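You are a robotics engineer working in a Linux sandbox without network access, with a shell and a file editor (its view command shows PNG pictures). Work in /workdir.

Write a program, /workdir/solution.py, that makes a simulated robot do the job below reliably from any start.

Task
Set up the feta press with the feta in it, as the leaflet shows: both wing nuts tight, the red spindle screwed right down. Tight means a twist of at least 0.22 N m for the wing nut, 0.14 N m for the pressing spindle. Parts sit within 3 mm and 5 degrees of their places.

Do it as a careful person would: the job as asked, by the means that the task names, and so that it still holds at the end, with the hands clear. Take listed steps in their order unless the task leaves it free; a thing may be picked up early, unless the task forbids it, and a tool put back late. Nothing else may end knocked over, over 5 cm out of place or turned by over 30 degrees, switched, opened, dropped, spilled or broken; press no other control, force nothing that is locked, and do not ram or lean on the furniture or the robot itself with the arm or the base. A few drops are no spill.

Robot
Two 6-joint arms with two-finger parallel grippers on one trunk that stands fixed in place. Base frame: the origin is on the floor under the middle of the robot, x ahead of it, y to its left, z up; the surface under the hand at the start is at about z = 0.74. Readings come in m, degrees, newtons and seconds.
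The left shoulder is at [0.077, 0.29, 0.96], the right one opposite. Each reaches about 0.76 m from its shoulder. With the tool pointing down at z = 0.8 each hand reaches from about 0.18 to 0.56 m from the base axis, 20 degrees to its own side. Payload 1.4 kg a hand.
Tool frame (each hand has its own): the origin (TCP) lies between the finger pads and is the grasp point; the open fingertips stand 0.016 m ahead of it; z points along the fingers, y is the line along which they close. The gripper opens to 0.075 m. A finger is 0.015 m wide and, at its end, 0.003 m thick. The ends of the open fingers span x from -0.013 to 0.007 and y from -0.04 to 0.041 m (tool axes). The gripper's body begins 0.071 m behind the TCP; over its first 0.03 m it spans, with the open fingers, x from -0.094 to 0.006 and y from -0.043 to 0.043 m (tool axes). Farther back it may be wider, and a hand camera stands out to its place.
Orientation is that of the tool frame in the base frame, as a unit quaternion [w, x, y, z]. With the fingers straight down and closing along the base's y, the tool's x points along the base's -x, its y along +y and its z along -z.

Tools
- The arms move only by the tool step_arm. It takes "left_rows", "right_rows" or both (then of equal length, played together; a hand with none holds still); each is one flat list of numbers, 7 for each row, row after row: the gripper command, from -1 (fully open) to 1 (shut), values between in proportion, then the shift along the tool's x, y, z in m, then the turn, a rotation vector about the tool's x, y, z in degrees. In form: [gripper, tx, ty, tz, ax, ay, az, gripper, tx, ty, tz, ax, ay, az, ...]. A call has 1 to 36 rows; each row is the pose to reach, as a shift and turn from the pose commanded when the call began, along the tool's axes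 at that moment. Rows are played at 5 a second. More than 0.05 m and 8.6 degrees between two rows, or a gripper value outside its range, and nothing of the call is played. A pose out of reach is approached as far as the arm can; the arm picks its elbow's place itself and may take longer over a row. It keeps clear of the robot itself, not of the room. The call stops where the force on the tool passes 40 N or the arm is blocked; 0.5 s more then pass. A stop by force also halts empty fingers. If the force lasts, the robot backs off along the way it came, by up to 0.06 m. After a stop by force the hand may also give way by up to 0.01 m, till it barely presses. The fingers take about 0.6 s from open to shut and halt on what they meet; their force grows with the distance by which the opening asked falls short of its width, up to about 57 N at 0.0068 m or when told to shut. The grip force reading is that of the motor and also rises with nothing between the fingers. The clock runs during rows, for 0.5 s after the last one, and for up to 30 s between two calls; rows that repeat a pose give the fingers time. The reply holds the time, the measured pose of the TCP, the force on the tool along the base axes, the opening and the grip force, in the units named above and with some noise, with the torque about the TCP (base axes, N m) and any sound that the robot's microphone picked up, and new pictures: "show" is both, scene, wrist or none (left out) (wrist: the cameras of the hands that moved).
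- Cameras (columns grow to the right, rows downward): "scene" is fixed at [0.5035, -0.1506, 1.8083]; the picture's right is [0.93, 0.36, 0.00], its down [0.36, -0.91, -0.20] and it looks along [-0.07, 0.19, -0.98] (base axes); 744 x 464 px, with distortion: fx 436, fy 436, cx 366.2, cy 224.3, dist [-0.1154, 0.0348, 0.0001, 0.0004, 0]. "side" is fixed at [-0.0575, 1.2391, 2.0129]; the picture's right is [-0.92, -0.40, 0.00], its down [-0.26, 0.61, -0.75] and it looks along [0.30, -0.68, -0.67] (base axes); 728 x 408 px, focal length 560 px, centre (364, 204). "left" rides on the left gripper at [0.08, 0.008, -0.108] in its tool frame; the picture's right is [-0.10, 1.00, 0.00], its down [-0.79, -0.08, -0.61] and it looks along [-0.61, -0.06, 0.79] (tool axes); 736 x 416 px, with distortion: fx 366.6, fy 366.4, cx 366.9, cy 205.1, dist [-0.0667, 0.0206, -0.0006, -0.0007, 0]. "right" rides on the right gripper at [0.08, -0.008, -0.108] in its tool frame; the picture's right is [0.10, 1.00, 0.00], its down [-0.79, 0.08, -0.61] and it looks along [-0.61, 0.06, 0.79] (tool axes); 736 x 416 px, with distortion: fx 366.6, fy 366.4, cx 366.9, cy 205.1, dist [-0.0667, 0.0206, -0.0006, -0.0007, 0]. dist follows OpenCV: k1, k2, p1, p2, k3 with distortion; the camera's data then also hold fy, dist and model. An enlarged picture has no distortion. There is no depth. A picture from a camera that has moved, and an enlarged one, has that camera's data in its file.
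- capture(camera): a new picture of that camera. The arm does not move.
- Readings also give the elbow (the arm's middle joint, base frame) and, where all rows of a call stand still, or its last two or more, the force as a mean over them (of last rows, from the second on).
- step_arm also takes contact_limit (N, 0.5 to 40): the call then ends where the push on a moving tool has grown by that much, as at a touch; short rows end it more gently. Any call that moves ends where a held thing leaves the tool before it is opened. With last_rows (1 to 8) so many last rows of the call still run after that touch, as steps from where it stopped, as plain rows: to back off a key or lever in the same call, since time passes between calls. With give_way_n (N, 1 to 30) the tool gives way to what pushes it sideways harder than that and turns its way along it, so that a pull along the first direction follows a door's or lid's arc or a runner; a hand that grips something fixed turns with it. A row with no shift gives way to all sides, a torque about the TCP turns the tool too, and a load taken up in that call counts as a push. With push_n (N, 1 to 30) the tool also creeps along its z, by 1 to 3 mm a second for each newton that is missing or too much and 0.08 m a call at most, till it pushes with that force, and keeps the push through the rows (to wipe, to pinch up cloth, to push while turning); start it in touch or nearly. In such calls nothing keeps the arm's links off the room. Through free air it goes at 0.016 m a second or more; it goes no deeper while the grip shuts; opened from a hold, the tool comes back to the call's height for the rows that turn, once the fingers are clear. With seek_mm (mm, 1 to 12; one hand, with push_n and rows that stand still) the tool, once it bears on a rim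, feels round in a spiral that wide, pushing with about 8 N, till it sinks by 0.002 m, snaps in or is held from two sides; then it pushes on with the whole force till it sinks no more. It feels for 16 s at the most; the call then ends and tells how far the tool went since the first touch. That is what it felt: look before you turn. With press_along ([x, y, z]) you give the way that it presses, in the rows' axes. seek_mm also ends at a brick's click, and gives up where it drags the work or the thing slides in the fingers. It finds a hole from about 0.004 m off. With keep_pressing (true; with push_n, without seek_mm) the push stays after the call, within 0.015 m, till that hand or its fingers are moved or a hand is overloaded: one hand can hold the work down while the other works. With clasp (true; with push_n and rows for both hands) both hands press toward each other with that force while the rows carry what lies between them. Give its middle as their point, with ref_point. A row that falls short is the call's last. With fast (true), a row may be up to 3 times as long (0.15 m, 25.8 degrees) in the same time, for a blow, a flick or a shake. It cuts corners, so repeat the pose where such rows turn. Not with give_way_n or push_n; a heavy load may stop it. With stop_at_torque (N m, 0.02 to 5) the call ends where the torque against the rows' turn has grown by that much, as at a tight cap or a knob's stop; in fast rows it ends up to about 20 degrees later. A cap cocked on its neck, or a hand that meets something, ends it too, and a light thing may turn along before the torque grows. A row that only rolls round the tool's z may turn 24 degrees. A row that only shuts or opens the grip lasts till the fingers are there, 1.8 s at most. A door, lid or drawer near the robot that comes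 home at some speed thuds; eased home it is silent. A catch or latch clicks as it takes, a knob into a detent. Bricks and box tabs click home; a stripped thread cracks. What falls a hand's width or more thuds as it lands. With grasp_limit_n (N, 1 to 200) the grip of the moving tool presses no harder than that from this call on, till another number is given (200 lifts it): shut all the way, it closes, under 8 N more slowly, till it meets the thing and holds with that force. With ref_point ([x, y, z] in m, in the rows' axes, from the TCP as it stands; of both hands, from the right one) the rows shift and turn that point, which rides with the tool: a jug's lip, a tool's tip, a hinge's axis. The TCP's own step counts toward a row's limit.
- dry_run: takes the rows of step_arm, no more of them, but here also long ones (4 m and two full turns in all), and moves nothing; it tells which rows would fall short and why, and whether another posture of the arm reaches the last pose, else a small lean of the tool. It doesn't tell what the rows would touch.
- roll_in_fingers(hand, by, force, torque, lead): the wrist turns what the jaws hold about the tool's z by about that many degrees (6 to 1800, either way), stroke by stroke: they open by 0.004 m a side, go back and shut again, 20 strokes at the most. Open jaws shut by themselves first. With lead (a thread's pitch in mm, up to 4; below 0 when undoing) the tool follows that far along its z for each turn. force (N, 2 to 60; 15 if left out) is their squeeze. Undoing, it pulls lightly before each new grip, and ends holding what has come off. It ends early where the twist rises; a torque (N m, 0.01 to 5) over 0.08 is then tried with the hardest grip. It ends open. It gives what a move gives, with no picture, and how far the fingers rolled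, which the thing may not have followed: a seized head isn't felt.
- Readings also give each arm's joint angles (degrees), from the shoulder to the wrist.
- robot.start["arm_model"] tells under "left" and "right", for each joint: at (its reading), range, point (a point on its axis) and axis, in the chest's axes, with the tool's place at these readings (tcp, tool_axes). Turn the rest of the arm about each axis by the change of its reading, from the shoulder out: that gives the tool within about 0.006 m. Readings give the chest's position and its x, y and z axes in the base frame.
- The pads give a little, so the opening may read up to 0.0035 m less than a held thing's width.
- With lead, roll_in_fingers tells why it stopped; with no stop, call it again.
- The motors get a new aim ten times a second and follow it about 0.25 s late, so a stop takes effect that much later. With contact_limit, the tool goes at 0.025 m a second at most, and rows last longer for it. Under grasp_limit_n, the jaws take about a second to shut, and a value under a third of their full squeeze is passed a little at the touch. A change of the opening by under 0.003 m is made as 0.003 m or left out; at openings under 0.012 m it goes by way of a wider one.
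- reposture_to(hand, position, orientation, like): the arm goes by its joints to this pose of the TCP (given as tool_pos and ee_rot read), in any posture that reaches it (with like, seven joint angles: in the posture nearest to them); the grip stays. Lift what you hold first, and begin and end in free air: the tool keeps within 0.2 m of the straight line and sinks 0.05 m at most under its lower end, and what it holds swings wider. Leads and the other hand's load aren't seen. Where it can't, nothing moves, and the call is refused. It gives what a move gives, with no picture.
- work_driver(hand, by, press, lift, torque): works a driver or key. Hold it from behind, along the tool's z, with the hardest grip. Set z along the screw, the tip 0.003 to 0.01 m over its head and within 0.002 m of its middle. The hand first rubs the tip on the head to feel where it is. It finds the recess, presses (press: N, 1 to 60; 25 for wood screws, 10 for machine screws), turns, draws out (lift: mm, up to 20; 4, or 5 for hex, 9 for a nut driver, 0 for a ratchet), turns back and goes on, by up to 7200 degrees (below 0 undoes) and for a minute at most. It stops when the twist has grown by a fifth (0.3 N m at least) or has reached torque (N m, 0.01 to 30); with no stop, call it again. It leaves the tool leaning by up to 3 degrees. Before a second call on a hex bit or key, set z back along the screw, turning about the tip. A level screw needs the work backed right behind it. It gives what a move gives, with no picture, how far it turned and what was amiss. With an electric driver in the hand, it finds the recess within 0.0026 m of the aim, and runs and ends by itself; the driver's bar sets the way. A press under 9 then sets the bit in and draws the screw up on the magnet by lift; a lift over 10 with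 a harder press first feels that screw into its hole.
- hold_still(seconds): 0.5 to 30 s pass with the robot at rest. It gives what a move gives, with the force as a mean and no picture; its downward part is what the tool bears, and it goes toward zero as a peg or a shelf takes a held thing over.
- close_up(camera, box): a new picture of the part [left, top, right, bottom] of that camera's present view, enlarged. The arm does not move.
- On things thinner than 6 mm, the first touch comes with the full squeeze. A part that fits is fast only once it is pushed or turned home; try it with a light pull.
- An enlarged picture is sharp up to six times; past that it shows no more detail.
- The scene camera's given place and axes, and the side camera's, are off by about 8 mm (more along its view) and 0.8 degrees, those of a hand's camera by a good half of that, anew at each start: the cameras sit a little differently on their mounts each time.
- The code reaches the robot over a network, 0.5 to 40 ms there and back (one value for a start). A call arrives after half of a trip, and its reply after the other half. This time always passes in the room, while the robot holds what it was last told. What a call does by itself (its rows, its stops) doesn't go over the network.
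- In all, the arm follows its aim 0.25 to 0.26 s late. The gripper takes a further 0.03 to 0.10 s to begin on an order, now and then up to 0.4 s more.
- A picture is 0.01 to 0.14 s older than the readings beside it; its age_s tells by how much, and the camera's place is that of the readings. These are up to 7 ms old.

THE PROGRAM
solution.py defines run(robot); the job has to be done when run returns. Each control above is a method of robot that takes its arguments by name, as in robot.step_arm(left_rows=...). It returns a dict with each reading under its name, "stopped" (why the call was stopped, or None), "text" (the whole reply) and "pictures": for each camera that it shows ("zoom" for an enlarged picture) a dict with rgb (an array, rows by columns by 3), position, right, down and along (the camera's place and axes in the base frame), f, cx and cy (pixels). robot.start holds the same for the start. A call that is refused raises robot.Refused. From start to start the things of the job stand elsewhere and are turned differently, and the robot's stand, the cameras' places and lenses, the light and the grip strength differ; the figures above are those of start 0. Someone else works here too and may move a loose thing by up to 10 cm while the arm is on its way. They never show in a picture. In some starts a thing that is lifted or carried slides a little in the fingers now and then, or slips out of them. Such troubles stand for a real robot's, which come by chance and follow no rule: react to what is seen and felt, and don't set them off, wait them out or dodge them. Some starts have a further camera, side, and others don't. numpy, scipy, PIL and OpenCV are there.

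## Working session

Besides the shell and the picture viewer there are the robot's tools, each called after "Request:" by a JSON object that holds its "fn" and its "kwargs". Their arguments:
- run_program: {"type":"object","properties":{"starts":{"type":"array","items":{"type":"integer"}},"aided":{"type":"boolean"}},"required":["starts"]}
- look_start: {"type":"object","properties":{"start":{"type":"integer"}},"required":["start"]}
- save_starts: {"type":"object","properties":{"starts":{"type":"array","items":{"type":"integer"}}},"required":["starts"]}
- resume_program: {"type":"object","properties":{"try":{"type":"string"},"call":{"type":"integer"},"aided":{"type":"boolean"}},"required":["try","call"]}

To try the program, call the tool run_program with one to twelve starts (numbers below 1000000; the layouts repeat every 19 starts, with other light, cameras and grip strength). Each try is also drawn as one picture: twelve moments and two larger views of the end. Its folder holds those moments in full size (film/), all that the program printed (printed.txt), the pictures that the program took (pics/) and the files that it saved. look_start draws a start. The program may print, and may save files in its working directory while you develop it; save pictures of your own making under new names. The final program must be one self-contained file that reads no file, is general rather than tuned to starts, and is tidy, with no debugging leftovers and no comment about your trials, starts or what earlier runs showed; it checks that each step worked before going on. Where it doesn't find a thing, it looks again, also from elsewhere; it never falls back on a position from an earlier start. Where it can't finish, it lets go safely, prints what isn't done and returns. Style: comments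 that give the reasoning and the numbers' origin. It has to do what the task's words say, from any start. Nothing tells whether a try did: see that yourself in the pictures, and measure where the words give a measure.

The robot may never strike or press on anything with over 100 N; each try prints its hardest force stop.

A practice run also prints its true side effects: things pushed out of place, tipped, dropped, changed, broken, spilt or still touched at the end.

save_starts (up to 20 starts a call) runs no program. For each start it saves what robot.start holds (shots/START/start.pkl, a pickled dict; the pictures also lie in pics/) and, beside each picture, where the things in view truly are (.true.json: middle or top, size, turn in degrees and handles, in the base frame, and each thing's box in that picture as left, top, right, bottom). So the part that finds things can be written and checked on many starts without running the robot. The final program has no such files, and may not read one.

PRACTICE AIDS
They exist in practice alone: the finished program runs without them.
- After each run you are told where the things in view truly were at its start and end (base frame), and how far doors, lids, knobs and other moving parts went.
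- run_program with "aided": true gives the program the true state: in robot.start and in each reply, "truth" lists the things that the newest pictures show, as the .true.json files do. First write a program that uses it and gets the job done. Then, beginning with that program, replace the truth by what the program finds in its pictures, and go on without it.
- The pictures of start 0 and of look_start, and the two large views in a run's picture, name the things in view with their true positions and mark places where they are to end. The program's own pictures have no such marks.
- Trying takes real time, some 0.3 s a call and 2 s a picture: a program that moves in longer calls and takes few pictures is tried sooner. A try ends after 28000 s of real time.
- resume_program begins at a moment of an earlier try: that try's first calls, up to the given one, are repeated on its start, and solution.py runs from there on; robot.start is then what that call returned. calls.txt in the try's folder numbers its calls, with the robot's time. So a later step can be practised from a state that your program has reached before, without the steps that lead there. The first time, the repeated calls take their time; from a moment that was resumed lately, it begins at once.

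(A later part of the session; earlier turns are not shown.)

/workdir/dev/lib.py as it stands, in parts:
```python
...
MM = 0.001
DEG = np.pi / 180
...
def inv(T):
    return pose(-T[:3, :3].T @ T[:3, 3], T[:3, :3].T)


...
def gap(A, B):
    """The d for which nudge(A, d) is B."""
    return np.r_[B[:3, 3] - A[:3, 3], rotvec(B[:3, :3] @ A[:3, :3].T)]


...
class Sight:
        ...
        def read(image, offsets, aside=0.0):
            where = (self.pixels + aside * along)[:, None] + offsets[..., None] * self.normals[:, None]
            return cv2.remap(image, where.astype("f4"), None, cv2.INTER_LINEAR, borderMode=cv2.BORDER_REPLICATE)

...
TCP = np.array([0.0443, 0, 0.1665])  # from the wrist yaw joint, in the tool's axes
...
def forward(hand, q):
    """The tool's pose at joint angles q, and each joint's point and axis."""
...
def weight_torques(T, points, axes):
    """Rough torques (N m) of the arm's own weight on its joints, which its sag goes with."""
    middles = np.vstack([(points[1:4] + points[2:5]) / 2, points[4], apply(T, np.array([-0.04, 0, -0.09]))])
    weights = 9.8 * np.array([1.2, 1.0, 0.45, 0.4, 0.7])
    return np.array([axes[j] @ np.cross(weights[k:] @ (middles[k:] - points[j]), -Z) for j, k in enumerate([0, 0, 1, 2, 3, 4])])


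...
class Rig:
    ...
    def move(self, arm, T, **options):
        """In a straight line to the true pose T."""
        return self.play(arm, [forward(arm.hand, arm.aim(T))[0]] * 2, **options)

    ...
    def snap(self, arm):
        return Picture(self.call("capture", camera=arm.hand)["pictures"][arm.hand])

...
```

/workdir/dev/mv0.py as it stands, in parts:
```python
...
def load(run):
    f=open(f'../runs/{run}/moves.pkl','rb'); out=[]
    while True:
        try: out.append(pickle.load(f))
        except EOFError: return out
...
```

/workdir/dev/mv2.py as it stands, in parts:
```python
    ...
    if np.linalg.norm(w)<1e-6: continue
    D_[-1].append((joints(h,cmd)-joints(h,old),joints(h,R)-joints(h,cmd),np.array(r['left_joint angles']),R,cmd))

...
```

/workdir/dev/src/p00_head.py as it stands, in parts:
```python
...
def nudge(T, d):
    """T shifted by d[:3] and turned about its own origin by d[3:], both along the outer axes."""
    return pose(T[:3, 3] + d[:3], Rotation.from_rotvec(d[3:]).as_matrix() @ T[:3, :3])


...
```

```bash
cd /workdir; cat dev/src/p70*.py dev/dv.py solution.py; cat dev/mk.sh dev/lg
```

```text
# --------------------------------------------------------------------------------------
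# Moving and looking
# --------------------------------------------------------------------------------------
class Trouble(Exception):
    """A step didn't work out as planned; it is worth another try."""


STRIDE, SWING = 0.04, 7.5 * DEG  # the most for one row: a little under what step_arm allows
PARKED = {hand: joints(hand, pose((0.1, 0.55 * s, 1.0), rot(Z, 80 * s) @ DOWN)) for hand, s in zip(HANDS, (1, -1))}
LANDMARKS = ("base", "green board", "tray", "drain", "mould", "feta", "plate", "tube", "bar", "spindle")


def rows_apart(A, B):
    d = gap(A, B)
    return max(np.linalg.norm(d[:3]) / STRIDE, np.linalg.norm(d[3:]) / SWING)


def between(A, B, n):
    return [nudge(A, gap(A, B) * (k + 1) / n) for k in range(n)]


class Rig:
    def __init__(self, robot):
        self.robot, self.world = robot, World(robot.start)
        self.arms = list(self.world.arms.values())

    def call(self, control, **arguments):
        reply = getattr(self.robot, control)(**arguments)
        for arm in self.arms:
            if arm.hand + "_tool_pos" in reply:
                arm.note(reply)
        return reply

    def play(self, arm, readings, **options):
        """Leads the tool through poses, given as they should read. The rows count from the reading, not
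        from the last command: what the arm trails by then cancels, and a stop leaves nothing to track."""
        while True:
            rows, last = [], arm.read
            while readings and len(rows) < 36 * 7:
                n = max(int(np.ceil(rows_apart(last, readings[0]) - 0.05)), 1)
                last = between(last, readings[0], n)[0]
                readings = readings[n == 1:]
                step = inv(arm.read) @ last
                turn = rotvec(step[:3, :3]) / DEG
                rows += [arm.grip, *step[:3, 3], *turn]
                if np.linalg.norm(turn) > 165:  # a rotation vector wraps at 180 degrees
                    break
            reply = self.call("step_arm", **{arm.hand + "_rows": [float(v) for v in rows]}, **options)
            if reply["stopped"] or not readings:
                return reply

    def move(self, arm, T, **options):
        """In a straight line to the true pose T."""
        return self.play(arm, [forward(arm.hand, arm.aim(T))[0]] * 2, **options)

    def steer(self, arm, T, within):
        """The same in free air, and again while friction leaves the tool off by more than within."""
        for _ in range(4):
            if rows_apart(arm.T, T) * STRIDE < 1e-4:
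                break
            if self.move(arm, T)["stopped"]:
                raise Trouble("the arm was stopped on its way")
            miss = gap(arm.T, T)
            if np.linalg.norm(miss[:3]) < within and np.linalg.norm(miss[3:]) < within / 0.07:
                break

    def jaws(self, arm, width, **options):
        arm.grip = float(np.clip(1 - 2 * width / OPEN, -1, 1))
        return self.play(arm, [arm.read], **options)

    def route(self, arm, goal, relief):
        """Tool readings on the way to the joint readings goal: up, across by the joints, and down again,
        no higher than it takes to keep 15 mm clear. Also by how much the way fails to be clear."""
        def climb(q, level):
            T = forward(arm.hand, q)[0]
            ups = np.linspace(0, max(level - T[2, 3], 0), 6)[1:]
            return [q] + [joints(arm.hand, shifted(T, up * Z)).clip(np.minimum(LOWEST, q), np.maximum(HIGHEST, q)) for up in ups]

        load = apply(arm.held.local, arm.held.shape.cloud) if arm.held else np.zeros((1, 3))
        bent, best = arm.bent(goal), None
        for level, draw_in in itertools.product(np.arange(0.78, 1.12, 0.03), (0, 25)):
            rise, fall = climb(arm.q, level), climb(goal, level)[::-1]
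            halfway = ((rise[-1] + fall[0]) / 2 + draw_in * np.array([0, -1, 0.5, 0, 0, 0])).clip(LOWEST, HIGHEST)
            corners = rise + [halfway] + fall
            path = [q for a, b in zip(corners, corners[1:]) for q in np.linspace(a, b, int(np.abs(b - a).max() / 2.5) + 2)[1:]]
            chains = [forward(arm.hand, q + bent) for q in path]
            tools = np.array([shifted(chain[0], arm.errors[12:15]) for chain in chains])
            wrists = np.array([chain[1][3:5] for chain in chains]) - 45 * MM * Z
            lack = np.max([relief.gripper_lack(tools, arm.width, level=2), relief.lack(wrists, 2),
                           relief.lack(load @ tools[:, :3, :3].transpose(0, 2, 1) + tools[:, None, :3, 3], 2)], 0)
            lengths = np.linalg.norm(np.diff(tools[:, :3, 3], axis=0), axis=1)
            sideways = np.linalg.norm(np.diff(tools[:, :2], axis=0) * [0.1, 0.1, 0.1, 1], axis=(1, 2))
            risk = float(np.maximum(lack[1:] + 6 * MM, 0) @ sideways)
            cost = lengths.sum() + 1e4 * risk
            if best is None or cost < best[0]:
                best = cost, path, (rise[-1], fall[0]), risk
            if not risk:
                break
        _, path, corners, risk = best
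        readings, last = [], arm.read
        poses = [forward(arm.hand, q)[0] for q in path]
        for q, T, following in zip(path, poses, poses[1:] + [None]):
            at_corner = any(np.allclose(q, corner) for corner in corners) and rows_apart(last, T) > 0.05
            if following is None or at_corner or rows_apart(last, following) > 1:
                readings += [T] * (1 + at_corner)  # the arm trails, and would cut the corner
                last = T
        return readings + [last], risk

    def travel(self, arm, goal):
        for other in self.arms:
            if other is not arm:
                self.park(other)
        self.fly(arm, goal)

    def fly(self, arm, goal):
        readings, _ = self.route(arm, goal, Relief(self.world))
        if self.play(arm, readings)["stopped"]:
            raise Trouble("the arm was stopped on its way")

    def park(self, arm):
        if np.abs(arm.q - PARKED[arm.hand]).max() > 10:
            self.fly(arm, PARKED[arm.hand])

    def measure(self, thing, picture, camera, *slacks):
        """Fits the thing in the picture. True: seen and taken in. False: not there. None: out of sight.
        slacks: by how much it may have moved, likeliest first; a later one has to fit clearly better."""
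        world, best = self.world, None
        blockers = world.blockers(thing, camera)
        for k, slack in enumerate(slacks or [np.zeros((6, 6))]):
            cov = 2 * (world.doubt(thing, camera) + slack)  # wide, since the filter tends to be too sure
            fit = Fit(picture, camera.T, thing.shape, thing.T, cov, blockers)
            if not fit.in_view:
                return None
            if convincing(thing.kind, fit) and (best is None or fit.score - 0.05 * k > best[0]):
                best = fit.score - 0.05 * k, fit, cov, slack
        if best is None:
            return False
        _, fit, cov, slack = best
        world.loosen(thing, slack)
        world.accept(thing, camera, fit, cov)
        return True

    def snap(self, arm):
        return Picture(self.call("capture", camera=arm.hand)["pictures"][arm.hand])

    def enlarged(self, picture, camera, points, most=4):
        """A close-up of the part of the picture that shows these points."""
        u = picture.project(apply(inv(camera.T), points))
        low, high = u.min(0) - 25, u.max(0) + 25
        size = picture.size * np.clip(((high - low) / picture.size).max(), 1 / most, 1)
        corner = np.clip((low + high - size) / 2, 0, picture.size - size)
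        box = [int(v) for v in np.r_[corner, corner + size]]
        return Picture(self.call("close_up", camera=camera.kind, box=box)["pictures"]["zoom"])

    def get_bearings(self, arm, picture, skip=()):
        """Measures whatever large things the picture shows and the filter isn't sure of, largest first."""
        for thing in sorted(self.world.all(*LANDMARKS), key=lambda t: LANDMARKS.index(t.kind)):
            unsure = np.trace(self.world.doubt(thing, arm.camera)[:3, :3]) > (1.5 * MM) ** 2
            if unsure and thing not in skip and thing is not arm.held and np.linalg.norm(thing.T[:3, 3] - arm.T[:3, 3]) < 0.4:
                if Sight(picture, arm.camera.T, thing.shape, thing.T, self.world.blockers(thing, arm.camera)).share > 0.45:
                    self.measure(thing, picture, arm.camera)

    def viewpoint(self, arm, point, distance, like):
        """Joint readings, as near to like as may be, from which the hand's camera sees the point over its fingertips."""
        mount = arm.camera.local
        seen = apply(mount, distance * unit(np.array([0, -0.2, 1])))
        turns = [rot(Z, yaw) @ DOWN @ rot(Y, lean) for yaw in range(0, 360, 15) for lean in (-15, 0, 15, 30, 45, 60)]
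        tools = np.array([pose(point - R @ seen, R) for R in turns])
        q = arm.aims(tools)
        cost = np.abs(q - like) @ [0, 0, 0, 0.3, 1, 1] + 20 * np.maximum(8 - leeway(q), 0)
        cost += 1e4 * np.maximum(Relief(self.world).gripper_lack(tools, arm.width, level=2) + 30 * MM, 0)
        return q[cost.argmin()].clip(LOWEST, HIGHEST)

    def calibrate(self, arm):
        """The fingers tell how the camera is mounted; the base, seen from two sides, how the arm errs."""
        world = self.world
        base = world.all("base")[0]
        fingers = Thing(world, "jaws", np.eye(4), spread(0.15, 0.2), arm)
        for roll in (-35, 35):
            self.travel(arm, self.viewpoint(arm, apply(base.T, 30 * MM * Z), 0.32, np.array([0, 0, 0, 60, 0, roll])))
            picture = self.snap(arm)
            fingers.shape, cov = jaws_shape(arm.width), world.doubt(fingers, arm.camera)
            fit = Fit(picture, arm.camera.T, fingers.shape, fingers.T, cov, [(RAIL, arm.T, MM)])
            if fit.support > 0.4:
                world.accept(fingers, arm.camera, fit, cov)
            self.measure(base, picture, arm.camera)
            self.get_bearings(arm, picture)

    def overview(self):
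        """The table as the scene camera sees it with both arms aside, three times enlarged."""
        for arm in self.arms:
            self.park(arm)
        whole = Picture(self.call("capture", camera="scene")["pictures"]["scene"])
        x0, x1, y0, y1 = WORKPLACE
        grid = np.array(list(itertools.product(np.linspace(x0, x1, 12), np.linspace(y0, y1, 24), [TABLE + 0.02])))
        u = whole.project(apply(inv(self.world.scene.T), grid))
        size = whole.size // 3
        low, high = np.clip([u.min(0), u.max(0) - size], 0, whole.size - size)
        shots = []
        for corner in itertools.product(*[np.linspace(a, b, int((b - a) / (0.92 * s)) + 2).astype(int) for a, b, s in zip(low, high, size)]):
            if ((u > corner) & (u < corner + size)).all(1).any():
                shots.append(self.call("close_up", camera="scene", box=[int(v) for v in (*corner, *(corner + size))])["pictures"]["zoom"])
        return whole, mosaic(shots)

    def area(self):
        """Where on the table a loose thing can be."""
        x0, x1, y0, y1 = WORKPLACE
        return max(x0, (self.world.edge or 0) - 0.02), x1, y0, y1

    def discover(self, kind, picture, camera, area=None, rests=None):
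        """Adds the most convincing thing of the kind in the picture to the world."""
        world = self.world
        for fit in scan(world, picture, camera, kind, area or self.area(), rests):
            if convincing(kind, fit):
                T, astride = (fit.T, False) if kind in UNSETTLED else world.settle(SHAPES[kind], level(fit.T, kind))
                if kind in UNSETTLED:
                    T = pose(np.r_[T[:2, 3], world.ground(T[:3, 3]) + 10 * MM if kind == "bar" else TABLE], rot(Z, yaw_of(T)))
                thing = world.add(kind, fit.T if astride else T, spread((10, 10, 3), (5, 5, 5)) if astride else spread((15, 15, 0.7), (0.4, 0.4, 5)))
                if self.measure(thing, picture, camera):
                    return thing
                world.things.remove(thing)
        return None

    def survey(self):
        world = self.world
        whole, picture = self.overview()
        base = self.discover("base", picture, world.scene)
        x, y = base.T[:2, 3]
        leaflet = self.discover("leaflet", whole, world.scene, (x + 0.15, x + 0.45, y - 0.3, y + 0.3))
        world.edge = find_edge(whole, world.scene.T, x - 0.12)
        for kind in ("green board", "white board"):
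            self.discover(kind, picture, world.scene, (x - 0.15, x + 0.12, y - 0.45, y + 0.45))
        for kind in ("bar", "drain", "mould", "plate", "tube", "tube", "spindle", "tray", "feta", "nut", "nut"):
            self.discover(kind, picture, world.scene)
        return picture
"""Development wrapper: logging, truth, checkpoints."""
import sys,os,time,pickle,glob,traceback,functools
import lib
from lib import *
np.set_printoptions(suppress=True,linewidth=220,precision=1)
KIND={'press base':'base','drip tray':'tray','drain plate':'drain','cheese mould':'mould','feta block':'feta','pressing plate':'plate','spacer tube':'tube','cross bar':'bar','wing nut':'nut','pressing spindle':'spindle','green prep board':'green board','white prep board':'white board'}
S=dict(n=0,t=0,f=None,pic=0,depth=0)
def log(*a):
    if S['f'] is None: S['f']=open('log.txt','w',buffering=1)
    print('%4d %6.1f'%(S['n'],S['t'])+' '*S['depth'],*a,file=S['f'])
def mm(d): return np.r_[d[:3]/MM,d[3:]/DEG]
def overlay(w,pic,cam,name,things=None,scale=1):
    im=pic.rgb[:,:,::-1].copy()
    for t in things or w.things:
        if t.shape is None or (things is None and t.kind in('cradle','peg')): continue
        s=Sight(pic,cam.T,t.shape,t.T,w.blockers(t,cam))
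        if len(s.edge):
            for u in s.pixels: cv2.circle(im,(int(u[0]*16),int(u[1]*16)),12,(255,0,255),-1,cv2.LINE_AA,4)
    os.makedirs('ov',exist_ok=True); cv2.imwrite('ov/'+name+'.jpg',cv2.resize(im,None,fx=scale,fy=scale,interpolation=cv2.INTER_AREA))
def patch(cls,name):
    def deco(f):
        old=getattr(cls,name)
        @functools.wraps(old)
        def new(*a,**k): return f(old,*a,**k)
        setattr(cls,name,new)
    return deco
@patch(Rig,'call')
def _(old,s,control,**a):
    S['n']+=1; before={x.hand:x.read for x in s.arms}
    try: r=old(s,control,**a)
    except Exception as e:
        log('REFUSED',control,e); raise
    S['t']=r.get('time_s',S['t']); S['last']=r
    if 'truth' in r and r['truth']: S['truth']=r['truth']
    if control not in('capture','close_up'):
        with open('moves.pkl','ab') as f: pickle.dump((S['n'],control,a,before,{k:v for k,v in r.items() if k not in('pictures','truth')}),f)
        hs=[h for h in HANDS if h+'_rows' in a] or [a.get('hand','left')]
        for h in hs:
            arm=s.world.arms[h]; o={k:v for k,v in a.items() if not k.endswith('rows')}
            log(control[:4],h[0],len(a.get(h+'_rows',[]))//7,o or '','p',arm.T[:3,3]/MM,'q',arm.q.round().astype(int),'w%.1f g%.0f'%(arm.width/MM,arm.squeeze),'F',r.get(h+'_mean force',r[h+'_wrist_force']),'M',r[h+'_torque'],('STOP '+str(r['stopped']).replace('the force on the tool changed by as much as was asked','touch')[:110]) if r['stopped'] else '')
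        extra=[l for l in r['text'].split('\n') if not l.startswith(('time_s','left_','right_','chest','truth','left joints allow','right joints allow','stopped in row')) and l.strip()]
        if extra: log('   text:',' | '.join(extra)[:500])
    return r
FITS=[]
@patch(Fit,'__init__')
def _(old,s,*a,**k):
    old(s,*a,**k); FITS.append(s); del FITS[:-5]
@patch(Rig,'measure')
def _(old,s,thing,picture,camera,*slacks):
    FITS.clear(); w=s.world; T0=inv(camera.T)@thing.T; L0=thing.T; r=old(s,thing,picture,camera,*slacks)
    if r is not None:
        d=gap(L0,thing.T if False else camera.T@T0); d=gap(camera.T@T0,thing.T); c=np.sqrt(np.diag(w.doubt(thing,camera)))
        log('  see',thing.kind,camera.kind,'f%d'%picture.f[0],r,' '.join('[%.2f %.2f n%d s%.0f]'%(f.support,f.tint,len(f.sight.edge),getattr(f,'surprise',0)) for f in FITS),'d',mm(d),'sd',mm(c))
        if S.get('ov',1) and (slacks or r is False) and camera.kind!='scene': overlay(w,picture,camera,'%04d_%s'%(S['n'],thing.kind.replace(' ','')),[thing])
    elif slacks: log('  see',thing.kind,'out of sight')
    return r
@patch(Rig,'steer')
def _(old,s,arm,T,within):
    old(s,arm,T,within); log('  steer miss',mm(gap(T,arm.T)))
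@patch(Rig,'route')
def _(old,s,arm,goal,relief):
    t=time.process_time(); r=old(s,arm,goal,relief); log('  route rows',len(r[0]),'risk %.1f'%(r[1]*1e6),'cpu %.1f'%(time.process_time()-t)); return r
def trace(cls,*names):
    for name in names:
        def f(old,s,*a,name=name,**k):
            log('>>',name,*[getattr(x,'kind',None) or getattr(x,'hand','') for x in a]); S['depth']+=1
            try: return old(s,*a,**k)
            except Trouble as e:
                log('!!',name,e); raise
            finally: S['depth']-=1
        patch(cls,name)(f)
trace(Hands,'take','put','let_go','check_hold'); trace(Rig,'calibrate','survey')
@patch(lib,'next_leg')
def _(old,world,thing,seats):
    t=time.process_time(); r=old(world,thing,seats)
    if r: log('leg',thing.kind,r[0].hand,'grasp',r[1][:3,3]/MM,'z',r[1][:3,2].round(2).tolist(),'y',r[1][:3,1].round(2).tolist(),'direct' if r[3] in seats else 'via %s'%(r[3].T[:3,3]/MM),'cpu %.1f'%(time.process_time()-t))
    return r
def compare(w,truth):
    out=[]
    for t in w.things:
        c=apply(t.T,t.shape.middle); e=[c-o['centre'] for o in truth if KIND.get(o['name'])==t.kind]
        if e: out.append('%s %s'%(t.kind,(min(e,key=np.linalg.norm)/MM).round().astype(int)))
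    return ' '.join(out)
def save(rig,name):
    r=rig.robot; rig.robot=None; pickle.dump((rig,S['n']),open('ck_%s.pkl'%name,'wb')); rig.robot=r; log('CHECKPOINT',name,'after call',S['n'])
def resume(robot):
    """the checkpoint whose time and readings match robot.start"""
    if robot.start['time_s']==0: return None,None
    k=os.getcwd().split('start')[-1]; best=None
    for f in sorted(glob.glob('/workdir/runs/*_start%s/ck_*.pkl'%k),reverse=True):
        rig,n=pickle.load(open(f,'rb'))
        e=max(np.linalg.norm(a.read[:3,3]-robot.start[a.hand+'_tool_pos']) for a in rig.arms)+abs(getattr(rig,'_t',0)-robot.start['time_s'])*1e-4
        if best is None or e<best[0]-1e-7: best=e,rig,n,f
    e,rig,n,f=best; rig.robot=robot; S['n']=n; log('resumed',f,e); return rig,f.split('ck_')[-1][:-4]
_save=save
def save(rig,name): rig._t=S['t']; _save(rig,name)
import sys; sys.path.insert(0,'/workdir/dev')
from dv import *
def run(robot):
    R,name=resume(robot); w=R.world; S['ov']=0
    a=w.arms['left']; base=w.all('base')[0]; rng=np.random.default_rng(1); out=[]
    for roll,dist in((-20,0.24),(50,0.22)):
        R.travel(a,R.viewpoint(a,apply(base.T,30*MM*Z),dist,np.array([0,0,0,55,0,roll]))); T0=a.T
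        for i in range(26):
            d=np.r_[rng.normal(size=3)*MM*(12,12,6),rng.normal(size=3)*DEG*0.4]*(1 if i<18 else 2)
            d[2]=abs(d[2])
            R.move(a,nudge(T0,d)); p=R.snap(a)
            f=Fit(p,a.camera.T,base.shape,base.T,spread(3,2),w.blockers(base,a.camera))
            out.append(dict(q=a.q,read=a.read,seen=inv(a.camera.T)@f.T,sup=f.support,mount=a.camera.local,err=a.errors.copy(),j=S['last']['left_joint angles'],F=S['last']['left_wrist_force'],M=S['last']['left_torque'],n=S['n']))
    pickle.dump(out,open('out.pkl','wb'))
#!/bin/bash
# concatenates the pieces into dev/lib.py
cd /workdir/dev && cat src/p*.py > lib.tmp && mv lib.tmp lib.py
#!/bin/bash
# lg run from to  : compact view of a log by call number
grep -v "joints allow a turn about the tool's z of: \[[-0-9., ]*\]$" /workdir/runs/$1/log.txt | awk -v a=${2:-0} -v b=${3:-99999} '($1+0>=a && $1+0<=b) || $1 !~ /^[0-9]+$/' | sed -e 's/  */ /g' -e 's/\[ /[/g' -e 's/ \]/]/g' -e 's/ sd \[.*//' | cut -c1-${4:-210}
```

View /workdir/start0/pics/000_scene.png

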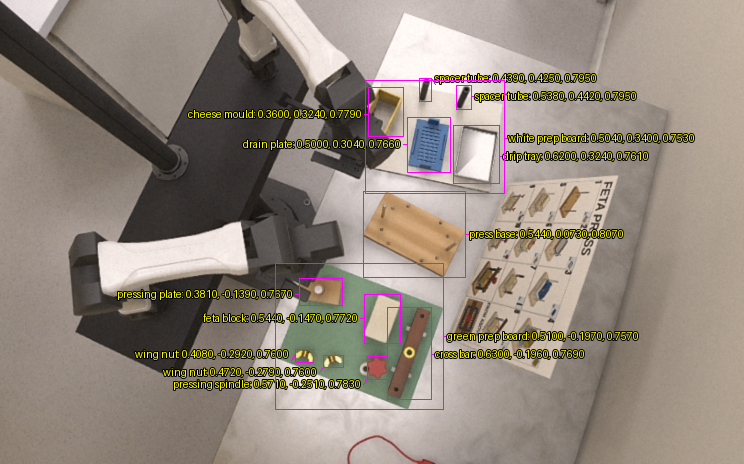

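```bash
cd /workdir; ls runs/009_start8 runs/009_start8/film runs/009_start8/ov | head -80; tail -20 runs/009_start8/calls.txt; dev/lg 009_start8 262 400 | head -90
```

```text
runs/009_start8:
calls.txt
ck_tubes.pkl
film
film.png
log.txt
moves.pkl
ov
pics
printed.txt
solution.py

runs/009_start8/film:
00_0s.png
01_35s.png
02_63s.png
03_84s.png
04_101s.png
05_119s.png
06_155s.png
07_185s.png
08_219s.png
09_257s.png
10_325s.png
11_366s.png

runs/009_start8/ov:
0201_tube.jpg
0204_tube.jpg
0217_tube.jpg
0220_base.jpg
0220_tube.jpg
0224_base.jpg
0224_tube.jpg
0233_tube.jpg
0236_tube.jpg
0240_tube.jpg
0250_tube.jpg
0253_tube.jpg
0257_base.jpg
0257_tube.jpg
0266_tube.jpg
0269_bar.jpg
0274_bar.jpg
0285_bar.jpg
0287_bar.jpg
0290_bar.jpg
0290_base.jpg
0295_bar.jpg
0295_base.jpg
0300_bar.jpg
0300_base.jpg
0307_bar.jpg
0307_base.jpg
292 348.9 s step_arm
293 350.0 s step_arm
294 350.9 s step_arm
295 351.0 s capture
296 352.4 s step_arm
297 353.3 s step_arm
298 354.4 s step_arm
299 355.4 s step_arm
300 355.4 s capture
301 356.6 s step_arm
302 357.6 s step_arm
303 358.5 s step_arm
304 359.4 s step_arm
305 360.5 s step_arm
306 361.5 s step_arm
307 361.5 s capture
308 363.0 s step_arm
309 363.9 s step_arm
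310 365.0 s step_arm
311 366.0 s step_arm
 262 308.6 step l 2 p [459.2 261. 960.1] q [-4 26 76 68 10 -47] w17.0 g26 F [-0.2, 0.1, -0.1] M [-0.01, 0.03, -0.05] 
 262 308.6 steer miss [0. 0.1 0.5 0.1 -0.1 0.1]
 263 313.9 step l 4 {'contact_limit': 4} p [459.1 261.8 846.5] q [-4 31 95 44 10 -47] w17.0 g26 F [-1.8, -0.5, 0.8] M [0.0, 0.01, 0.0] 
 263 313.9 >> let_go left 
 264 315.1 step l 1 p [458.2 262.4 845.4] q [-4 31 95 44 10 -47] w25.2 g0 F [0.46, -0.32, 0.17] M [-0.02, 0.02, -0.02] 
 265 316.0 step l 2 p [452.3 257.2 882.5] q [-5 27 92 50 10 -48] w25.2 g0 F [0.8, -0.9, -0.5] M [-0.01, 0.03, -0.03] 
 266 316.0 see tube left f366 True [0.79 0.95 n108 s3] [0.80 0.95 n111 s1] d [1. -1.3 -1.3 0.3 -0.3 -0.1]
 267 316.0 see tube left f829 True [0.78 0.91 n110 s4] d [-0.4 0.1 1. 0.4 -0.3 -0.]
 267 316.0 CHECKPOINT tubes after call 267
 267 316.0 leg bar left grasp [4.5 1.6 14.6] z [-0.5, -0.18, -0.85] y [-0.0, -0.98, 0.21] direct cpu 1.4
 267 316.0 >> take left bar 
 267 316.0 route rows 31 risk 0.2 cpu 0.1
 268 324.5 step l 31 p [538.9 -34.8 844.7] q [-32 59 48 46 -21 57] w74.7 g0 F [1.5, -1.1, 0.4] M [0.0, 0.04, 0.03] 
 269 324.5 see spindle left f366 True [0.70 0.94 n207 s3] d [-2.4 0. 0.9 -0.3 0.4 -0.4]
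 269 324.5 see bar left f366 True [0.85 0.84 n245 s4] [0.85 0.89 n245 s1] d [-0.5 -2. -1.4 0.2 0.2 0.2]
 270 326.3 step l 3 p [541.8 -42.5 799.6] q [-32 63 53 37 -22 57] w41.1 g0 F [1.3, -0.4, -0.4] M [0.02, 0.03, 0.0] 
 271 327.2 step l 2 p [540.1 -45.1 797.1] q [-33 63 53 37 -21 57] w41.1 g0 F [-1.0, 0.8, -0.7] M [0.0, -0.01, -0.02] 
 272 328.2 step l 2 p [541.3 -45.3 796.4] q [-32 64 50 39 -22 57] w41.1 g0 F [-2.2, 0.9, 0.2] M [0.01, -0.03, -0.04] 
 273 329.1 step l 2 p [538.3 -42.6 792.] q [-32 64 51 39 -22 57] w41.1 g0 F [2.0, -0.9, -0.9] M [-0.05, 0.0, 0.01] 
 273 329.1 steer miss [-2.1 0.9 -4.7 0.3 0.9 -0.1]
 274 329.1 see bar left f366 True [0.83 0.86 n269 s3] [0.83 0.87 n269 s0] d [0.8 -1.7 -0.3 -0.2 0.4 -0.]
 275 330.2 step l 2 p [542.6 -46.9 796.3] q [-32 64 50 39 -22 56] w41.1 g0 F [-2.4, 1.5, 0.2] M [-0.03, -0.01, -0.04] 
 276 331.1 step l 2 p [542.9 -48. 792.7] q [-33 65 49 39 -22 56] w41.1 g0 F [-1.5, 1.3, 0.4] M [0.0, -0.03, 0.01] 
 277 332.1 step l 2 p [541.2 -46.7 789.8] q [-33 65 50 39 -21 56] w41.1 g0 F [1.6, -0.3, -0.2] M [0.03, -0.01, 0.01] 
 278 333.0 step l 2 p [541.5 -46.7 791.8] q [-32 65 49 39 -22 56] w41.1 g0 F [1.5, -0.5, 0.3] M [-0.02, 0.02, -0.02] 
 278 333.0 steer miss [-0.4 0.3 -0.4 -0.1 0.3 0.]
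 279 334.5 step l 2 {'contact_limit': 5} p [545.9 -59. 778.7] q [-33 70 44 40 -22 56] w41.1 g0 F [0.1, -0.1, 0.8] M [0.0, 0.02, -0.01] 
 280 335.4 step l 2 p [544.2 -56.2 773.] q [-33 70 45 39 -21 56] w41.1 g0 F [0.3, -0.8, 0.3] M [-0.02, 0.04, -0.01] 
 281 336.4 step l 2 p [544.6 -56.4 772.8] q [-33 69 45 38 -21 56] w41.1 g0 F [1.5, 0.2, 1.2] M [0.01, 0.01, -0.01] 
 282 337.3 step l 2 p [545.3 -57.2 774.8] q [-33 69 45 39 -21 56] w41.1 g0 F [-1.0, 0.8, -0.2] M [0.02, 0.0, -0.02] 
 282 337.3 steer miss [0.4 -0. -0.4 -0.1 -0.1 -0.]
 283 338.4 step l 1 {'grasp_limit_n': 30} p [545.5 -57. 776.7] q [-33 70 44 40 -21 56] w33.7 g28 F [-0.55, 0.7, -0.05] M [0.01, -0.04, 0.02] 
 284 339.4 step l 2 p [544.6 -57.2 797.4] q [-33 68 42 43 -21 56] w33.3 g28 F [-0.7, 0.6, -1.7] M [0.0, 0.02, 0.01] 
 284 339.4 >> check_hold left
 285 339.4 see bar left f366 True [0.80 0.72 n258 s2] [0.80 0.77 n258 s0] d [-0.2 -1.3 -0.6 0.1 0.1 0.2]
 285 339.4 >> put left 
 285 339.4 route rows 23 risk 0.0 cpu 0.0
 286 344.7 step l 23 p [379.2 215.9 925.4] q [-22 9 108 50 27 -43] w33.3 g28 F [0.51, -0.56, -0.99] M [-0.01, 0.0, -0.01] 
 287 344.7 see base out of sight
 287 344.7 >> check_hold left 
 287 344.7 see bar left f366 True [0.82 0.85 n260 s0] [0.82 0.85 n260 s0] d [0.2 0. -0.1 -0. 0. -0.]
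 288 345.8 step l 2 p [376.1 220.3 904.] q [-22 10 113 45 28 -44] w33.3 g28 F [0.2, -0.3, -0.4] M [-0.01, 0.03, 0.0] 
 289 346.8 step l 2 p [378.6 219.1 901.1] q [-22 11 112 45 28 -44] w33.3 g28 F [-0.9, 0.4, -1.1] M [0.02, -0.04, -0.01] 
 289 346.8 steer miss [0.6 -0. -0.5 0. 0.1 0.2]
 290 346.8 see base left f366 True [0.83 1.00 n60 s1] [0.84 1.00 n61 s0] d [0.7 1.2 0.2 0. 0.1 0.1]
 290 346.8 >> check_hold left 
 290 346.8 see bar left f366 True [0.85 0.85 n259 s0] [0.85 0.89 n259 s0] d [0.1 0.1 -0. 0.1 0. 0.]
 291 348.0 step l 2 p [378.3 219.9 892.8] q [-22 11 114 43 29 -44] w33.3 g28 F [0.1, -0.1, 0.0] M [0.0, 0.0, 0.03] 
 292 348.9 step l 2 p [378.4 219.5 892.8] q [-22 11 114 43 28 -44] w33.3 g27 F [0.9, 0.1, -0.8] M [0.0, 0.0, -0.01] 
 292 348.9 steer miss [-0.3 -0.3 0.1 0.1 -0. 0.1]
 293 350.0 step l 2 {'contact_limit': 4} p [378.6 220.5 889.3] q [-22 11 115 41 29 -43] w33.3 g27 F [-1.3, -0.3, -0.4] M [0.02, 0.0, -0.01] STOP stopped in row 1 (left hand): touch; the commanded pose now lies 
 294 350.9 step l 2 p [379.5 221. 894.7] q [-22 11 114 43 29 -43] w33.3 g28 F [0.2, -0.6, -0.1] M [0.0, 0.03, 0.02] 
 295 350.9 see base left f366 True [0.83 1.00 n62 s1] [0.83 1.00 n62 s0] d [1. 0.2 0.3 -0. -0. -0.1]
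 295 350.9 >> check_hold left 
 295 350.9 see bar left f366 True [0.85 0.82 n259 s3] [0.85 0.83 n259 s0] d [-0.1 0. 0.1 0.1 0.7 0.4]
 296 352.4 step l 2 p [378.1 220.3 892.8] q [-22 11 115 41 28 -43] w33.3 g28 F [0.3, 0.2, -1.1] M [0.04, 0.0, 0.04] 
 297 353.3 step l 2 p [379. 220. 892.6] q [-22 11 115 41 28 -43] w33.3 g28 F [0.3, 0.1, -1.2] M [0.01, -0.03, 0.02] 
 297 353.3 steer miss [-0.3 -0. -0. -0.1 0. 0.2]
 298 354.4 step l 2 {'contact_limit': 4} p [379.9 220.3 888.6] q [-22 11 115 40 28 -43] w32.9 g28 F [-0.9, 0.5, -0.4] M [-0.02, -0.01, -0.04] STOP stopped in row 1 (left hand): touch; the commanded pose now lie
 299 355.4 step l 2 p [380.1 220. 895.2] q [-22 11 114 42 28 -43] w32.9 g28 F [0.1, 0.4, -0.6] M [0.0, -0.01, -0.02] 
 300 355.4 see base left f366 True [0.83 1.00 n61 s0] [0.83 1.00 n61 s0] d [-0.1 -0.1 -0.1 0. 0.2 -0.]
 300 355.4 >> check_hold left 
 300 355.4 see bar left f366 True [0.84 0.87 n260 s8] [0.84 0.86 n260 s0] d [0.2 0.1 0.5 1. 0.9 0.2]
 301 356.6 step l 2 p [378.1 220.8 893.] q [-22 9 116 40 28 -43] w32.9 g29 F [0.0, -0.7, -0.4] M [0.01, -0.01, 0.02] 
 302 357.6 step l 2 p [380. 219.3 892.6] q [-22 10 116 40 27 -42] w32.9 g29 F [-0.9, -0.7, -1.1] M [-0.03, 0.0, -0.01] 
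 303 358.5 step l 2 p [378.9 219.5 891.6] q [-22 10 116 40 27 -42] w32.9 g29 F [0.5, -0.6, -0.9] M [-0.02, 0.01, 0.03] 
 304 359.4 step l 2 p [378.4 219. 892.3] q [-22 9 116 39 27 -42] w32.9 g28 F [0.8, -1.3, 0.0] M [-0.02, 0.01, -0.01] 
 304 359.4 steer miss [-0.7 -1.1 0.2 -0.3 0. -0.2]
 305 360.5 step l 2 {'contact_limit': 4} p [379.3 220.4 888.2] q [-22 10 117 38 28 -42] w31.8 g26 F [-1.1, 0.9, -1.1] M [-0.01, -0.01, 0.0] STOP stopped in row 1 (left hand): touch; the commanded pose now lies 
 306 361.5 step l 2 p [379.9 220. 892.9] q [-22 10 116 39 28 -42] w31.8 g26 F [-0.3, 0.0, -1.9] M [0.0, 0.0, 0.02] 
 307 361.5 see base left f366 True [0.85 1.00 n89 s1] [0.85 1.00 n89 s0] d [-0.9 -0. 0.6 0.2 0.1 0.2]
 307 361.5 >> check_hold left 
 307 361.5 see bar left f366 True [0.76 0.83 n262 s46] [0.83 0.83 n253 s6] d [-0.9 0.9 0.5 8.1 4.5 -0.1]
 308 363.0 step l 3 p [376.7 222. 893.] q [-19 3 123 32 22 -42] w31.8 g26 F [-0.7, -0.4, -1.0] M [0.04, -0.01, -0.01] 
 309 363.9 step l 2 p [378.2 221.2 891.9] q [-19 3 123 31 21 -41] w31.8 g26 F [0.4, -0.4, -1.8] M [0.01, 0.0, -0.03] 
 309 363.9 steer miss [-0. 0.4 -0.2 -0.2 -0.2 -0.1]
 310 365.0 step l 2 {'contact_limit': 4} p [379.1 221.1 888.1] q [-19 4 124 29 21 -41] w31.8 g26 F [-1.0, 0.2, -1.3] M [0.04, -0.03, 0.0] STOP stopped in row 1 (left hand): touch; the commanded pose now lies on
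 311 366.0 step l 2 p [378.4 220.7 893.4] q [-19 3 123 31 21 -41] w31.8 g25 F [-0.2, 0.7, -2.4] M [-0.05, -0.01, 0.01] 
 311 366.0 !! put the bar doesn't go down into its place
 311 366.0 Traceback (most recent call last):
 File "solution.py", line 10, in run
 R.bring(one('bar'),[Seat(base,pose(111*MM*Z,rot(Z,a)),23*MM,3*MM) for a in (0,180)]); save(R,'bar')
 ~~~~~~~^^^^^^^^^^^^^^^^^^^^^^^^^^^^^^^^^^^^^^^^^^^^^^^^^^^^^^^^^^^^^^^^^^^^^^^^^^^^^
 File "/workdir/dev/lib.py", line 1461, in bring
 self.put(arm, seat, width)
 ~~~~~~~~^^^^^^^^^^^^^^^^^^
 File "/workdir/dev/dv.py", line 24, in new
 def new(*a,**k): return f(old,*a,**k)
 ~^^^^^^^^^^^^
 File "/workdir/dev/dv.py", line 67, in f
```

```bash
cd /workdir; python3 - <<'E'
s=open('solution.py').read()
s=s.replace("R.move(a,nudge(T0,d)); p=R.snap(a)","r=R.move(a,nudge(T0,d)); p=R.snap(a)").replace("S['last']['left_joint angles']","r['left_joint angles']").replace("S['last']['left_wrist_force']","r['left_wrist_force']").replace("S['last']['left_torque']","r['left_torque']")
open('solution.py','w').write(s)
E
cat solution.py | tail -5
```

```text
            d[2]=abs(d[2])
            r=R.move(a,nudge(T0,d)); p=R.snap(a)
            f=Fit(p,a.camera.T,base.shape,base.T,spread(3,2),w.blockers(base,a.camera))
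            out.append(dict(q=a.q,read=a.read,seen=inv(a.camera.T)@f.T,sup=f.support,mount=a.camera.local,err=a.errors.copy(),j=r['left_joint angles'],F=r['left_wrist_force'],M=r['left_torque'],n=S['n']))
    pickle.dump(out,open('out.pkl','wb'))
```

Request:
{"fn": "resume_program", "kwargs": {"try": "008_start2", "call": 21, "aided": true}}

```text
start 2: the program ran to its end; ended at 118 s after 107 calls; force stops 0; side effects: none; picture: runs/013_start2/film.png
truly, at the start (base frame, m): press base middle [0.417, 0.095, 0.807], turned 14.0 degrees; drip tray middle [0.536, 0.306, 0.761], turned -89.0 degrees; drain plate middle [0.414, 0.303, 0.766], turned -89.0 degrees; cheese mould middle [0.275, 0.266, 0.779], turned 76.0 degrees; feta block middle [0.426, -0.098, 0.772], turned -89.0 degrees; pressing plate middle [0.268, -0.068, 0.767], turned 6.0 degrees; cross bar middle [0.511, -0.147, 0.769], turned -89.0 degrees; spacer tube middle [0.371, 0.433, 0.795], turned -89.0 degrees; spacer tube middle [0.471, 0.434, 0.795], turned -89.0 degrees; wing nut middle [0.352, -0.219, 0.763], turned -89.0 degrees; wing nut middle [0.296, -0.24, 0.76], turned 168.0 degrees; pressing spindle middle [0.407, -0.258, 0.773], turned 141.0 degrees; green prep board middle [0.391, -0.148, 0.757], turned -89.0 degrees; white prep board middle [0.423, 0.339, 0.753], turned -89.0 degrees; feta press leaflet middle [0.734, 0.063, 0.873], turned -82.0 degrees; red lead middle [0.556, -0.41, 0.743]
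truly, at the end (base frame, m): press base middle [0.417, 0.095, 0.807], turned 14.0 degrees; drip tray middle [0.536, 0.306, 0.761], turned -89.0 degrees; drain plate middle [0.414, 0.303, 0.766], turned -89.0 degrees; cheese mould middle [0.275, 0.266, 0.779], turned 76.0 degrees; feta block middle [0.426, -0.098, 0.772], turned -89.0 degrees; pressing plate middle [0.268, -0.068, 0.767], turned 6.0 degrees; cross bar middle [0.511, -0.147, 0.769], turned -89.0 degrees; spacer tube middle [0.371, 0.433, 0.795], turned -89.0 degrees; spacer tube middle [0.471, 0.434, 0.795], turned -89.0 degrees; wing nut middle [0.352, -0.219, 0.763], turned -89.0 degrees; wing nut middle [0.296, -0.24, 0.76], turned 168.0 degrees; pressing spindle middle [0.407, -0.258, 0.773], turned 141.0 degrees; white prep board middle [0.423, 0.339, 0.753], turned -89.0 degrees; feta press leaflet middle [0.734, 0.063, 0.873], turned -82.0 degrees; green prep board middle [0.391, -0.148, 0.757], turned -89.0 degrees
```

```bash
cd /workdir/dev; cat > x1.py <<'E'
from lib import *
import pickle
np.set_printoptions(suppress=True,linewidth=220,precision=2)
o=pickle.load(open('../runs/013_start2/out.pkl','rb'))
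for g in (o[:26],o[26:]):
    # tool pose in base frame from vision
    Tv=[inv(x['seen'])@inv(x['mount']) for x in g]
    def true(x):
        e=x['err'];q=x['q']; b=(e[:6]+e[6:12]*weight_torques(*forward('left',q)))/DEG
        return forward('left',q+b)[0]
    Tr=[true(x) for x in g]
    B=[r@inv(v) for r,v in zip(Tr,Tv)]  # base pose in read world
    # error expressed at the TCP
    d=np.array([gap(r,B[0]@v) for r,v in zip(Tr,Tv)]); d=np.c_[d[:,:3]/MM,d[:,3:]/DEG]; d-=d.mean(0)
    db=np.array([gap(B[0],b) for b in B]); db=np.c_[db[:,:3]/MM,db[:,3:]/DEG]; db-=db.mean(0)
    dq=np.diff(np.array([x['q'] for x in g]),axis=0,prepend=[g[0]['q']])
    for a,b,q,x in zip(d,db,dq,g): print(a,b[:3],q.round(1),'%.2f'%x['sup'])
    print('sd',d.std(0),db.std(0))
E
python3 x1.py
```

```text
[-0.43 -1.08  0.25  0.07 -0.11 -0.13] [ 0.15  0.96 -0.29] [0. 0. 0. 0. 0. 0.] 0.84
[0.24 0.83 0.43 0.1  0.17 0.09] [ 0.11 -1.17 -0.29] [-1.1 -2.3  3.9 -1.3  0.1 -0. ] 0.83
[ 0.69  0.63  0.66 -0.23 -0.1   0.18] [-0.99 -0.19 -0.73] [-1.4  0.6 -1.7  0.8  0.3 -1.1] 0.84
[ 0.37  1.42  0.3  -0.33 -0.22  0.11] [-0.94 -0.69 -0.45] [-0.1  0.4  0.1 -0.2 -0.1 -1.3] 0.84
[ 0.18 -0.4   1.01  0.19 -0.1  -0.06] [-0.4  -0.09 -1.05] [-3.8 -2.4  4.5 -2.2 -0.3 -2.9] 0.80
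[-0.41  0.23 -0.65 -0.08 -0.02 -0.01] [0.37 0.02 0.63] [  4.7  11.2 -19.8   8.5   0.8   3.2] 0.84
[ 0.1  -0.07 -0.18  0.12 -0.03 -0.04] [-0.16 -0.23  0.19] [-2.7 -6.4 11.8 -5.2 -0.2 -0.4] 0.83
[-0.58 -0.57 -0.33  0.03  0.04 -0.1 ] [0.68 0.52 0.38] [ 1.2 -0.1 -0.2 -0.1 -0.3  0. ] 0.83
[ 0.07 -0.74  0.04  0.09  0.02  0.03] [-0.06  0.49 -0.02] [ 3.5 -0.8  1.1 -0.  -0.5  3.5] 0.83
[ 0.3   0.48  0.04 -0.    0.04  0.05] [-0.18 -0.47 -0.03] [-2.7  2.6 -5.4  1.7  0.2 -2. ] 0.83
[-0.71 -0.62 -0.53  0.01  0.05 -0.16] [0.85 0.66 0.57] [ 1.1 -3.   5.8 -1.4 -0.   0.3] 0.84
[-0.31 -1.14 -0.26 -0.02  0.12 -0.03] [0.62 1.21 0.3 ] [ 1.  -0.3 -0.7  0.8  0.1  0.9] 0.83
[0.41 0.65 0.44 0.04 0.14 0.21] [-0.17 -0.92 -0.32] [-0.8 -2.4  5.3 -2.6  0.3  0. ] 0.84
[ 0.58  0.68  0.64 -0.08 -0.02  0.13] [-0.63 -0.55 -0.63] [-1.6  2.1 -4.5  0.8  0.4 -1.4] 0.83
[-0.3  -0.84 -0.03 -0.04  0.01 -0.12] [ 0.32  1.   -0.  ] [ 2.9  1.8 -2.3  1.5 -0.4  1.2] 0.83
[ 0.82  0.95 -0.24 -0.03 -0.01  0.16] [-0.92 -0.9   0.21] [-0.8  1.4 -1.3  0.5 -0.2  0.7] 0.83
[ 0.72  1.04 -0.    0.1   0.03  0.18] [-0.69 -1.39  0.04] [-1.  -2.8  3.2 -0.8 -0.1 -1. ] 0.84
[-0.62 -0.89  0.06 -0.06  0.14 -0.17] [1.   1.14 0.01] [ 0.5 -1.5  2.  -0.7  0.3 -0.1] 0.83
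[-0.6  -0.45 -0.88 -0.02  0.22 -0.22] [1.21 0.56 0.75] [  1.8  11.7 -20.5   8.2  -0.1   0.9] 0.84
[ 0.34  0.91 -0.24 -0.19  0.13  0.05] [-0.04 -0.45  0.27] [ -2.3 -10.3  18.3  -7.5   0.9  -1.4] 0.84
[ 0.38  1.13 -1.72  0.15 -0.17  0.23] [-0.68 -1.43  1.67] [ -1.4  16.5 -33.1  18.3  -1.1  -0.9] 0.84
[-0.43 -1.01  1.31  0.13  0.01 -0.19] [ 0.5   0.78 -1.19] [  1.1 -24.4  45.2 -22.5  -0.1  -0.1] 0.82
[-0.39 -0.83  0.99 -0.13 -0.16 -0.11] [-0.    1.19 -1.1 ] [ 0.5  4.6 -6.   0.4  0.   1.3] 0.83
[ 1.06  0.39 -0.06  0.05 -0.03  0.03] [-1.06 -0.53  0.07] [ -3.4   7.3 -14.1   8.3   1.   -3. ] 0.81
[-0.59 -0.01 -0.34  0.06  0.03  0.01] [ 0.68 -0.13  0.35] [ 2.6  1.2  0.8 -1.4 -0.2  2.6] 0.83
[-0.87 -0.68 -0.73  0.05 -0.17 -0.09] [0.43 0.62 0.69] [ 0.5  0.  -2.8  0.8 -0.9 -0.8] 0.83
sd [0.54 0.79 0.64 0.12 0.11 0.13] [0.64 0.81 0.63 0.12 0.11 0.13]
[1.03 0.72 0.05 0.02 0.05 0.12] [-0.95 -0.76 -0.  ] [0. 0. 0. 0. 0. 0.] 0.82
[-0.4  -0.98  0.63  0.08 -0.03 -0.24] [ 0.43  0.86 -0.58] [ 0.5  1.7 -1.2  0.3 -0.3 -0.2] 0.82
[ 0.13  1.08  0.26 -0.06 -0.13  0.27] [-0.49 -0.98 -0.27] [-0.4  0.4  0.5 -1.5  0.2 -0.5] 0.83
[-0.58 -0.51  0.42 -0.13 -0.14 -0.11] [ 0.39  0.88 -0.52] [ 0.3 -3.6  6.2 -2.3  0.1 -0. ] 0.81
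[-0.32 -1.34  0.08 -0.04  0.11 -0.12] [ 0.61  1.41 -0.06] [  0.7   5.9 -11.2   5.3   0.5   0.9] 0.83
[-0.14  1.06 -0.51 -0.2  -0.1   0.21] [-0.14 -0.63  0.44] [-0.8 -3.3  5.2 -2.  -0.1 -0.4] 0.83
[ 1.54  1.02 -0.45  0.23  0.15  0.02] [-1.27 -1.54  0.43] [ -1.9   8.7 -13.4   4.1  -1.1  -2. ] 0.82
[-0.39 -1.04 -0.72  0.17  0.34 -0.17] [1.15 0.63 0.76] [ 1.  -3.5  4.6 -0.2  1.3  0.2] 0.81
[-1.1  -0.96 -0.28 -0.06 -0.02 -0.04] [1.09 1.12 0.29] [ 0.3 -4.5  8.1 -3.7  0.2  1. ] 0.81
[-0.28 -0.84  0.17  0.1   0.14 -0.16] [ 0.63  0.58 -0.12] [ 0.6  3.  -4.4  0.6 -0.5  1. ] 0.81
[ 0.07  0.73 -0.25  0.15  0.06  0.05] [ 0.05 -1.04  0.34] [-0.2 -1.8  3.8 -1.1 -0.3  0. ] 0.82
[-0.18  0.22 -0.41  0.05 -0.07 -0.  ] [ 0.06 -0.31  0.45] [ 0.1 -0.8  0.7 -0.6 -0.  -0.7] 0.82
[ 0.7   0.94 -0.07  0.17  0.09  0.08] [-0.51 -1.31  0.16] [-1.4 -0.6  1.3 -0.3  0.  -0.6] 0.82
[-0.32 -1.02  0.24 -0.02  0.13 -0.06] [ 0.66  1.05 -0.21] [ 2.4  1.4 -4.1  2.1  0.2  1.8] 0.82
[0.49 1.23 0.42 0.04 0.01 0.12] [-0.49 -1.34 -0.36] [-0.4  1.2 -0.  -0.  -0.7 -0.1] 0.82
[-0.16  1.22  0.02 -0.36 -0.24  0.16] [-0.38 -0.49 -0.27] [-0.6 -5.   8.9 -4.   0.3 -0.3] 0.81
[ 1.02  0.89  0.57 -0.    0.02  0.11] [-1.01 -0.88 -0.53] [-0.4  4.8 -9.4  3.3  0.2 -0.7] 0.81
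[-0.55 -1.25  0.27 -0.07  0.07 -0.13] [ 0.74  1.38 -0.25] [ 0.6  0.4 -0.7  1.   0.5  0.3] 0.82
[ 0.68 -0.11 -0.18  0.13  0.08 -0.15] [-0.58 -0.19  0.2 ] [-3.1  4.  -5.6  2.4 -0.4 -1.9] 0.82
[-0.93 -0.8  -0.24 -0.27 -0.2  -0.04] [0.44 1.55 0.08] [ 2.2 -8.7  8.6  1.   2.   1.3] 0.80
[-0.05 -0.98 -0.12  0.18  0.02 -0.04] [0.13 0.48 0.24] [  2.6   7.5 -11.7   3.5  -1.9   2.8] 0.80
[-0.36  1.64 -0.22 -0.35 -0.3   0.25] [-0.42 -0.87 -0.  ] [-0.6 -6.2 13.6 -7.1  0.1 -0.1] 0.81
[-0.02 -0.6   0.58  0.04 -0.02 -0.19] [ 0.02  0.68 -0.57] [-4.3 -3.2  4.6 -1.8  0.  -5.5] 0.81
[-0.02  0.05  0.17 -0.02 -0.09  0.13] [-0.22 -0.02 -0.13] [ 4.5  6.1 -9.9  4.1 -0.3  4.2] 0.82
[ 0.48  0.79  0.06  0.14 -0.07  0.05] [-0.62 -1.08 -0.  ] [-2.1 -2.9  6.3 -3.9 -0.7 -1.1] 0.82
[-0.33 -1.17 -0.48  0.1   0.15 -0.1 ] [0.69 0.84 0.5 ] [  3.    9.2 -15.5   5.5   1.1   1.2] 0.80
sd [0.61 0.96 0.36 0.16 0.14 0.14] [0.64 0.97 0.36 0.16 0.14 0.14]
```

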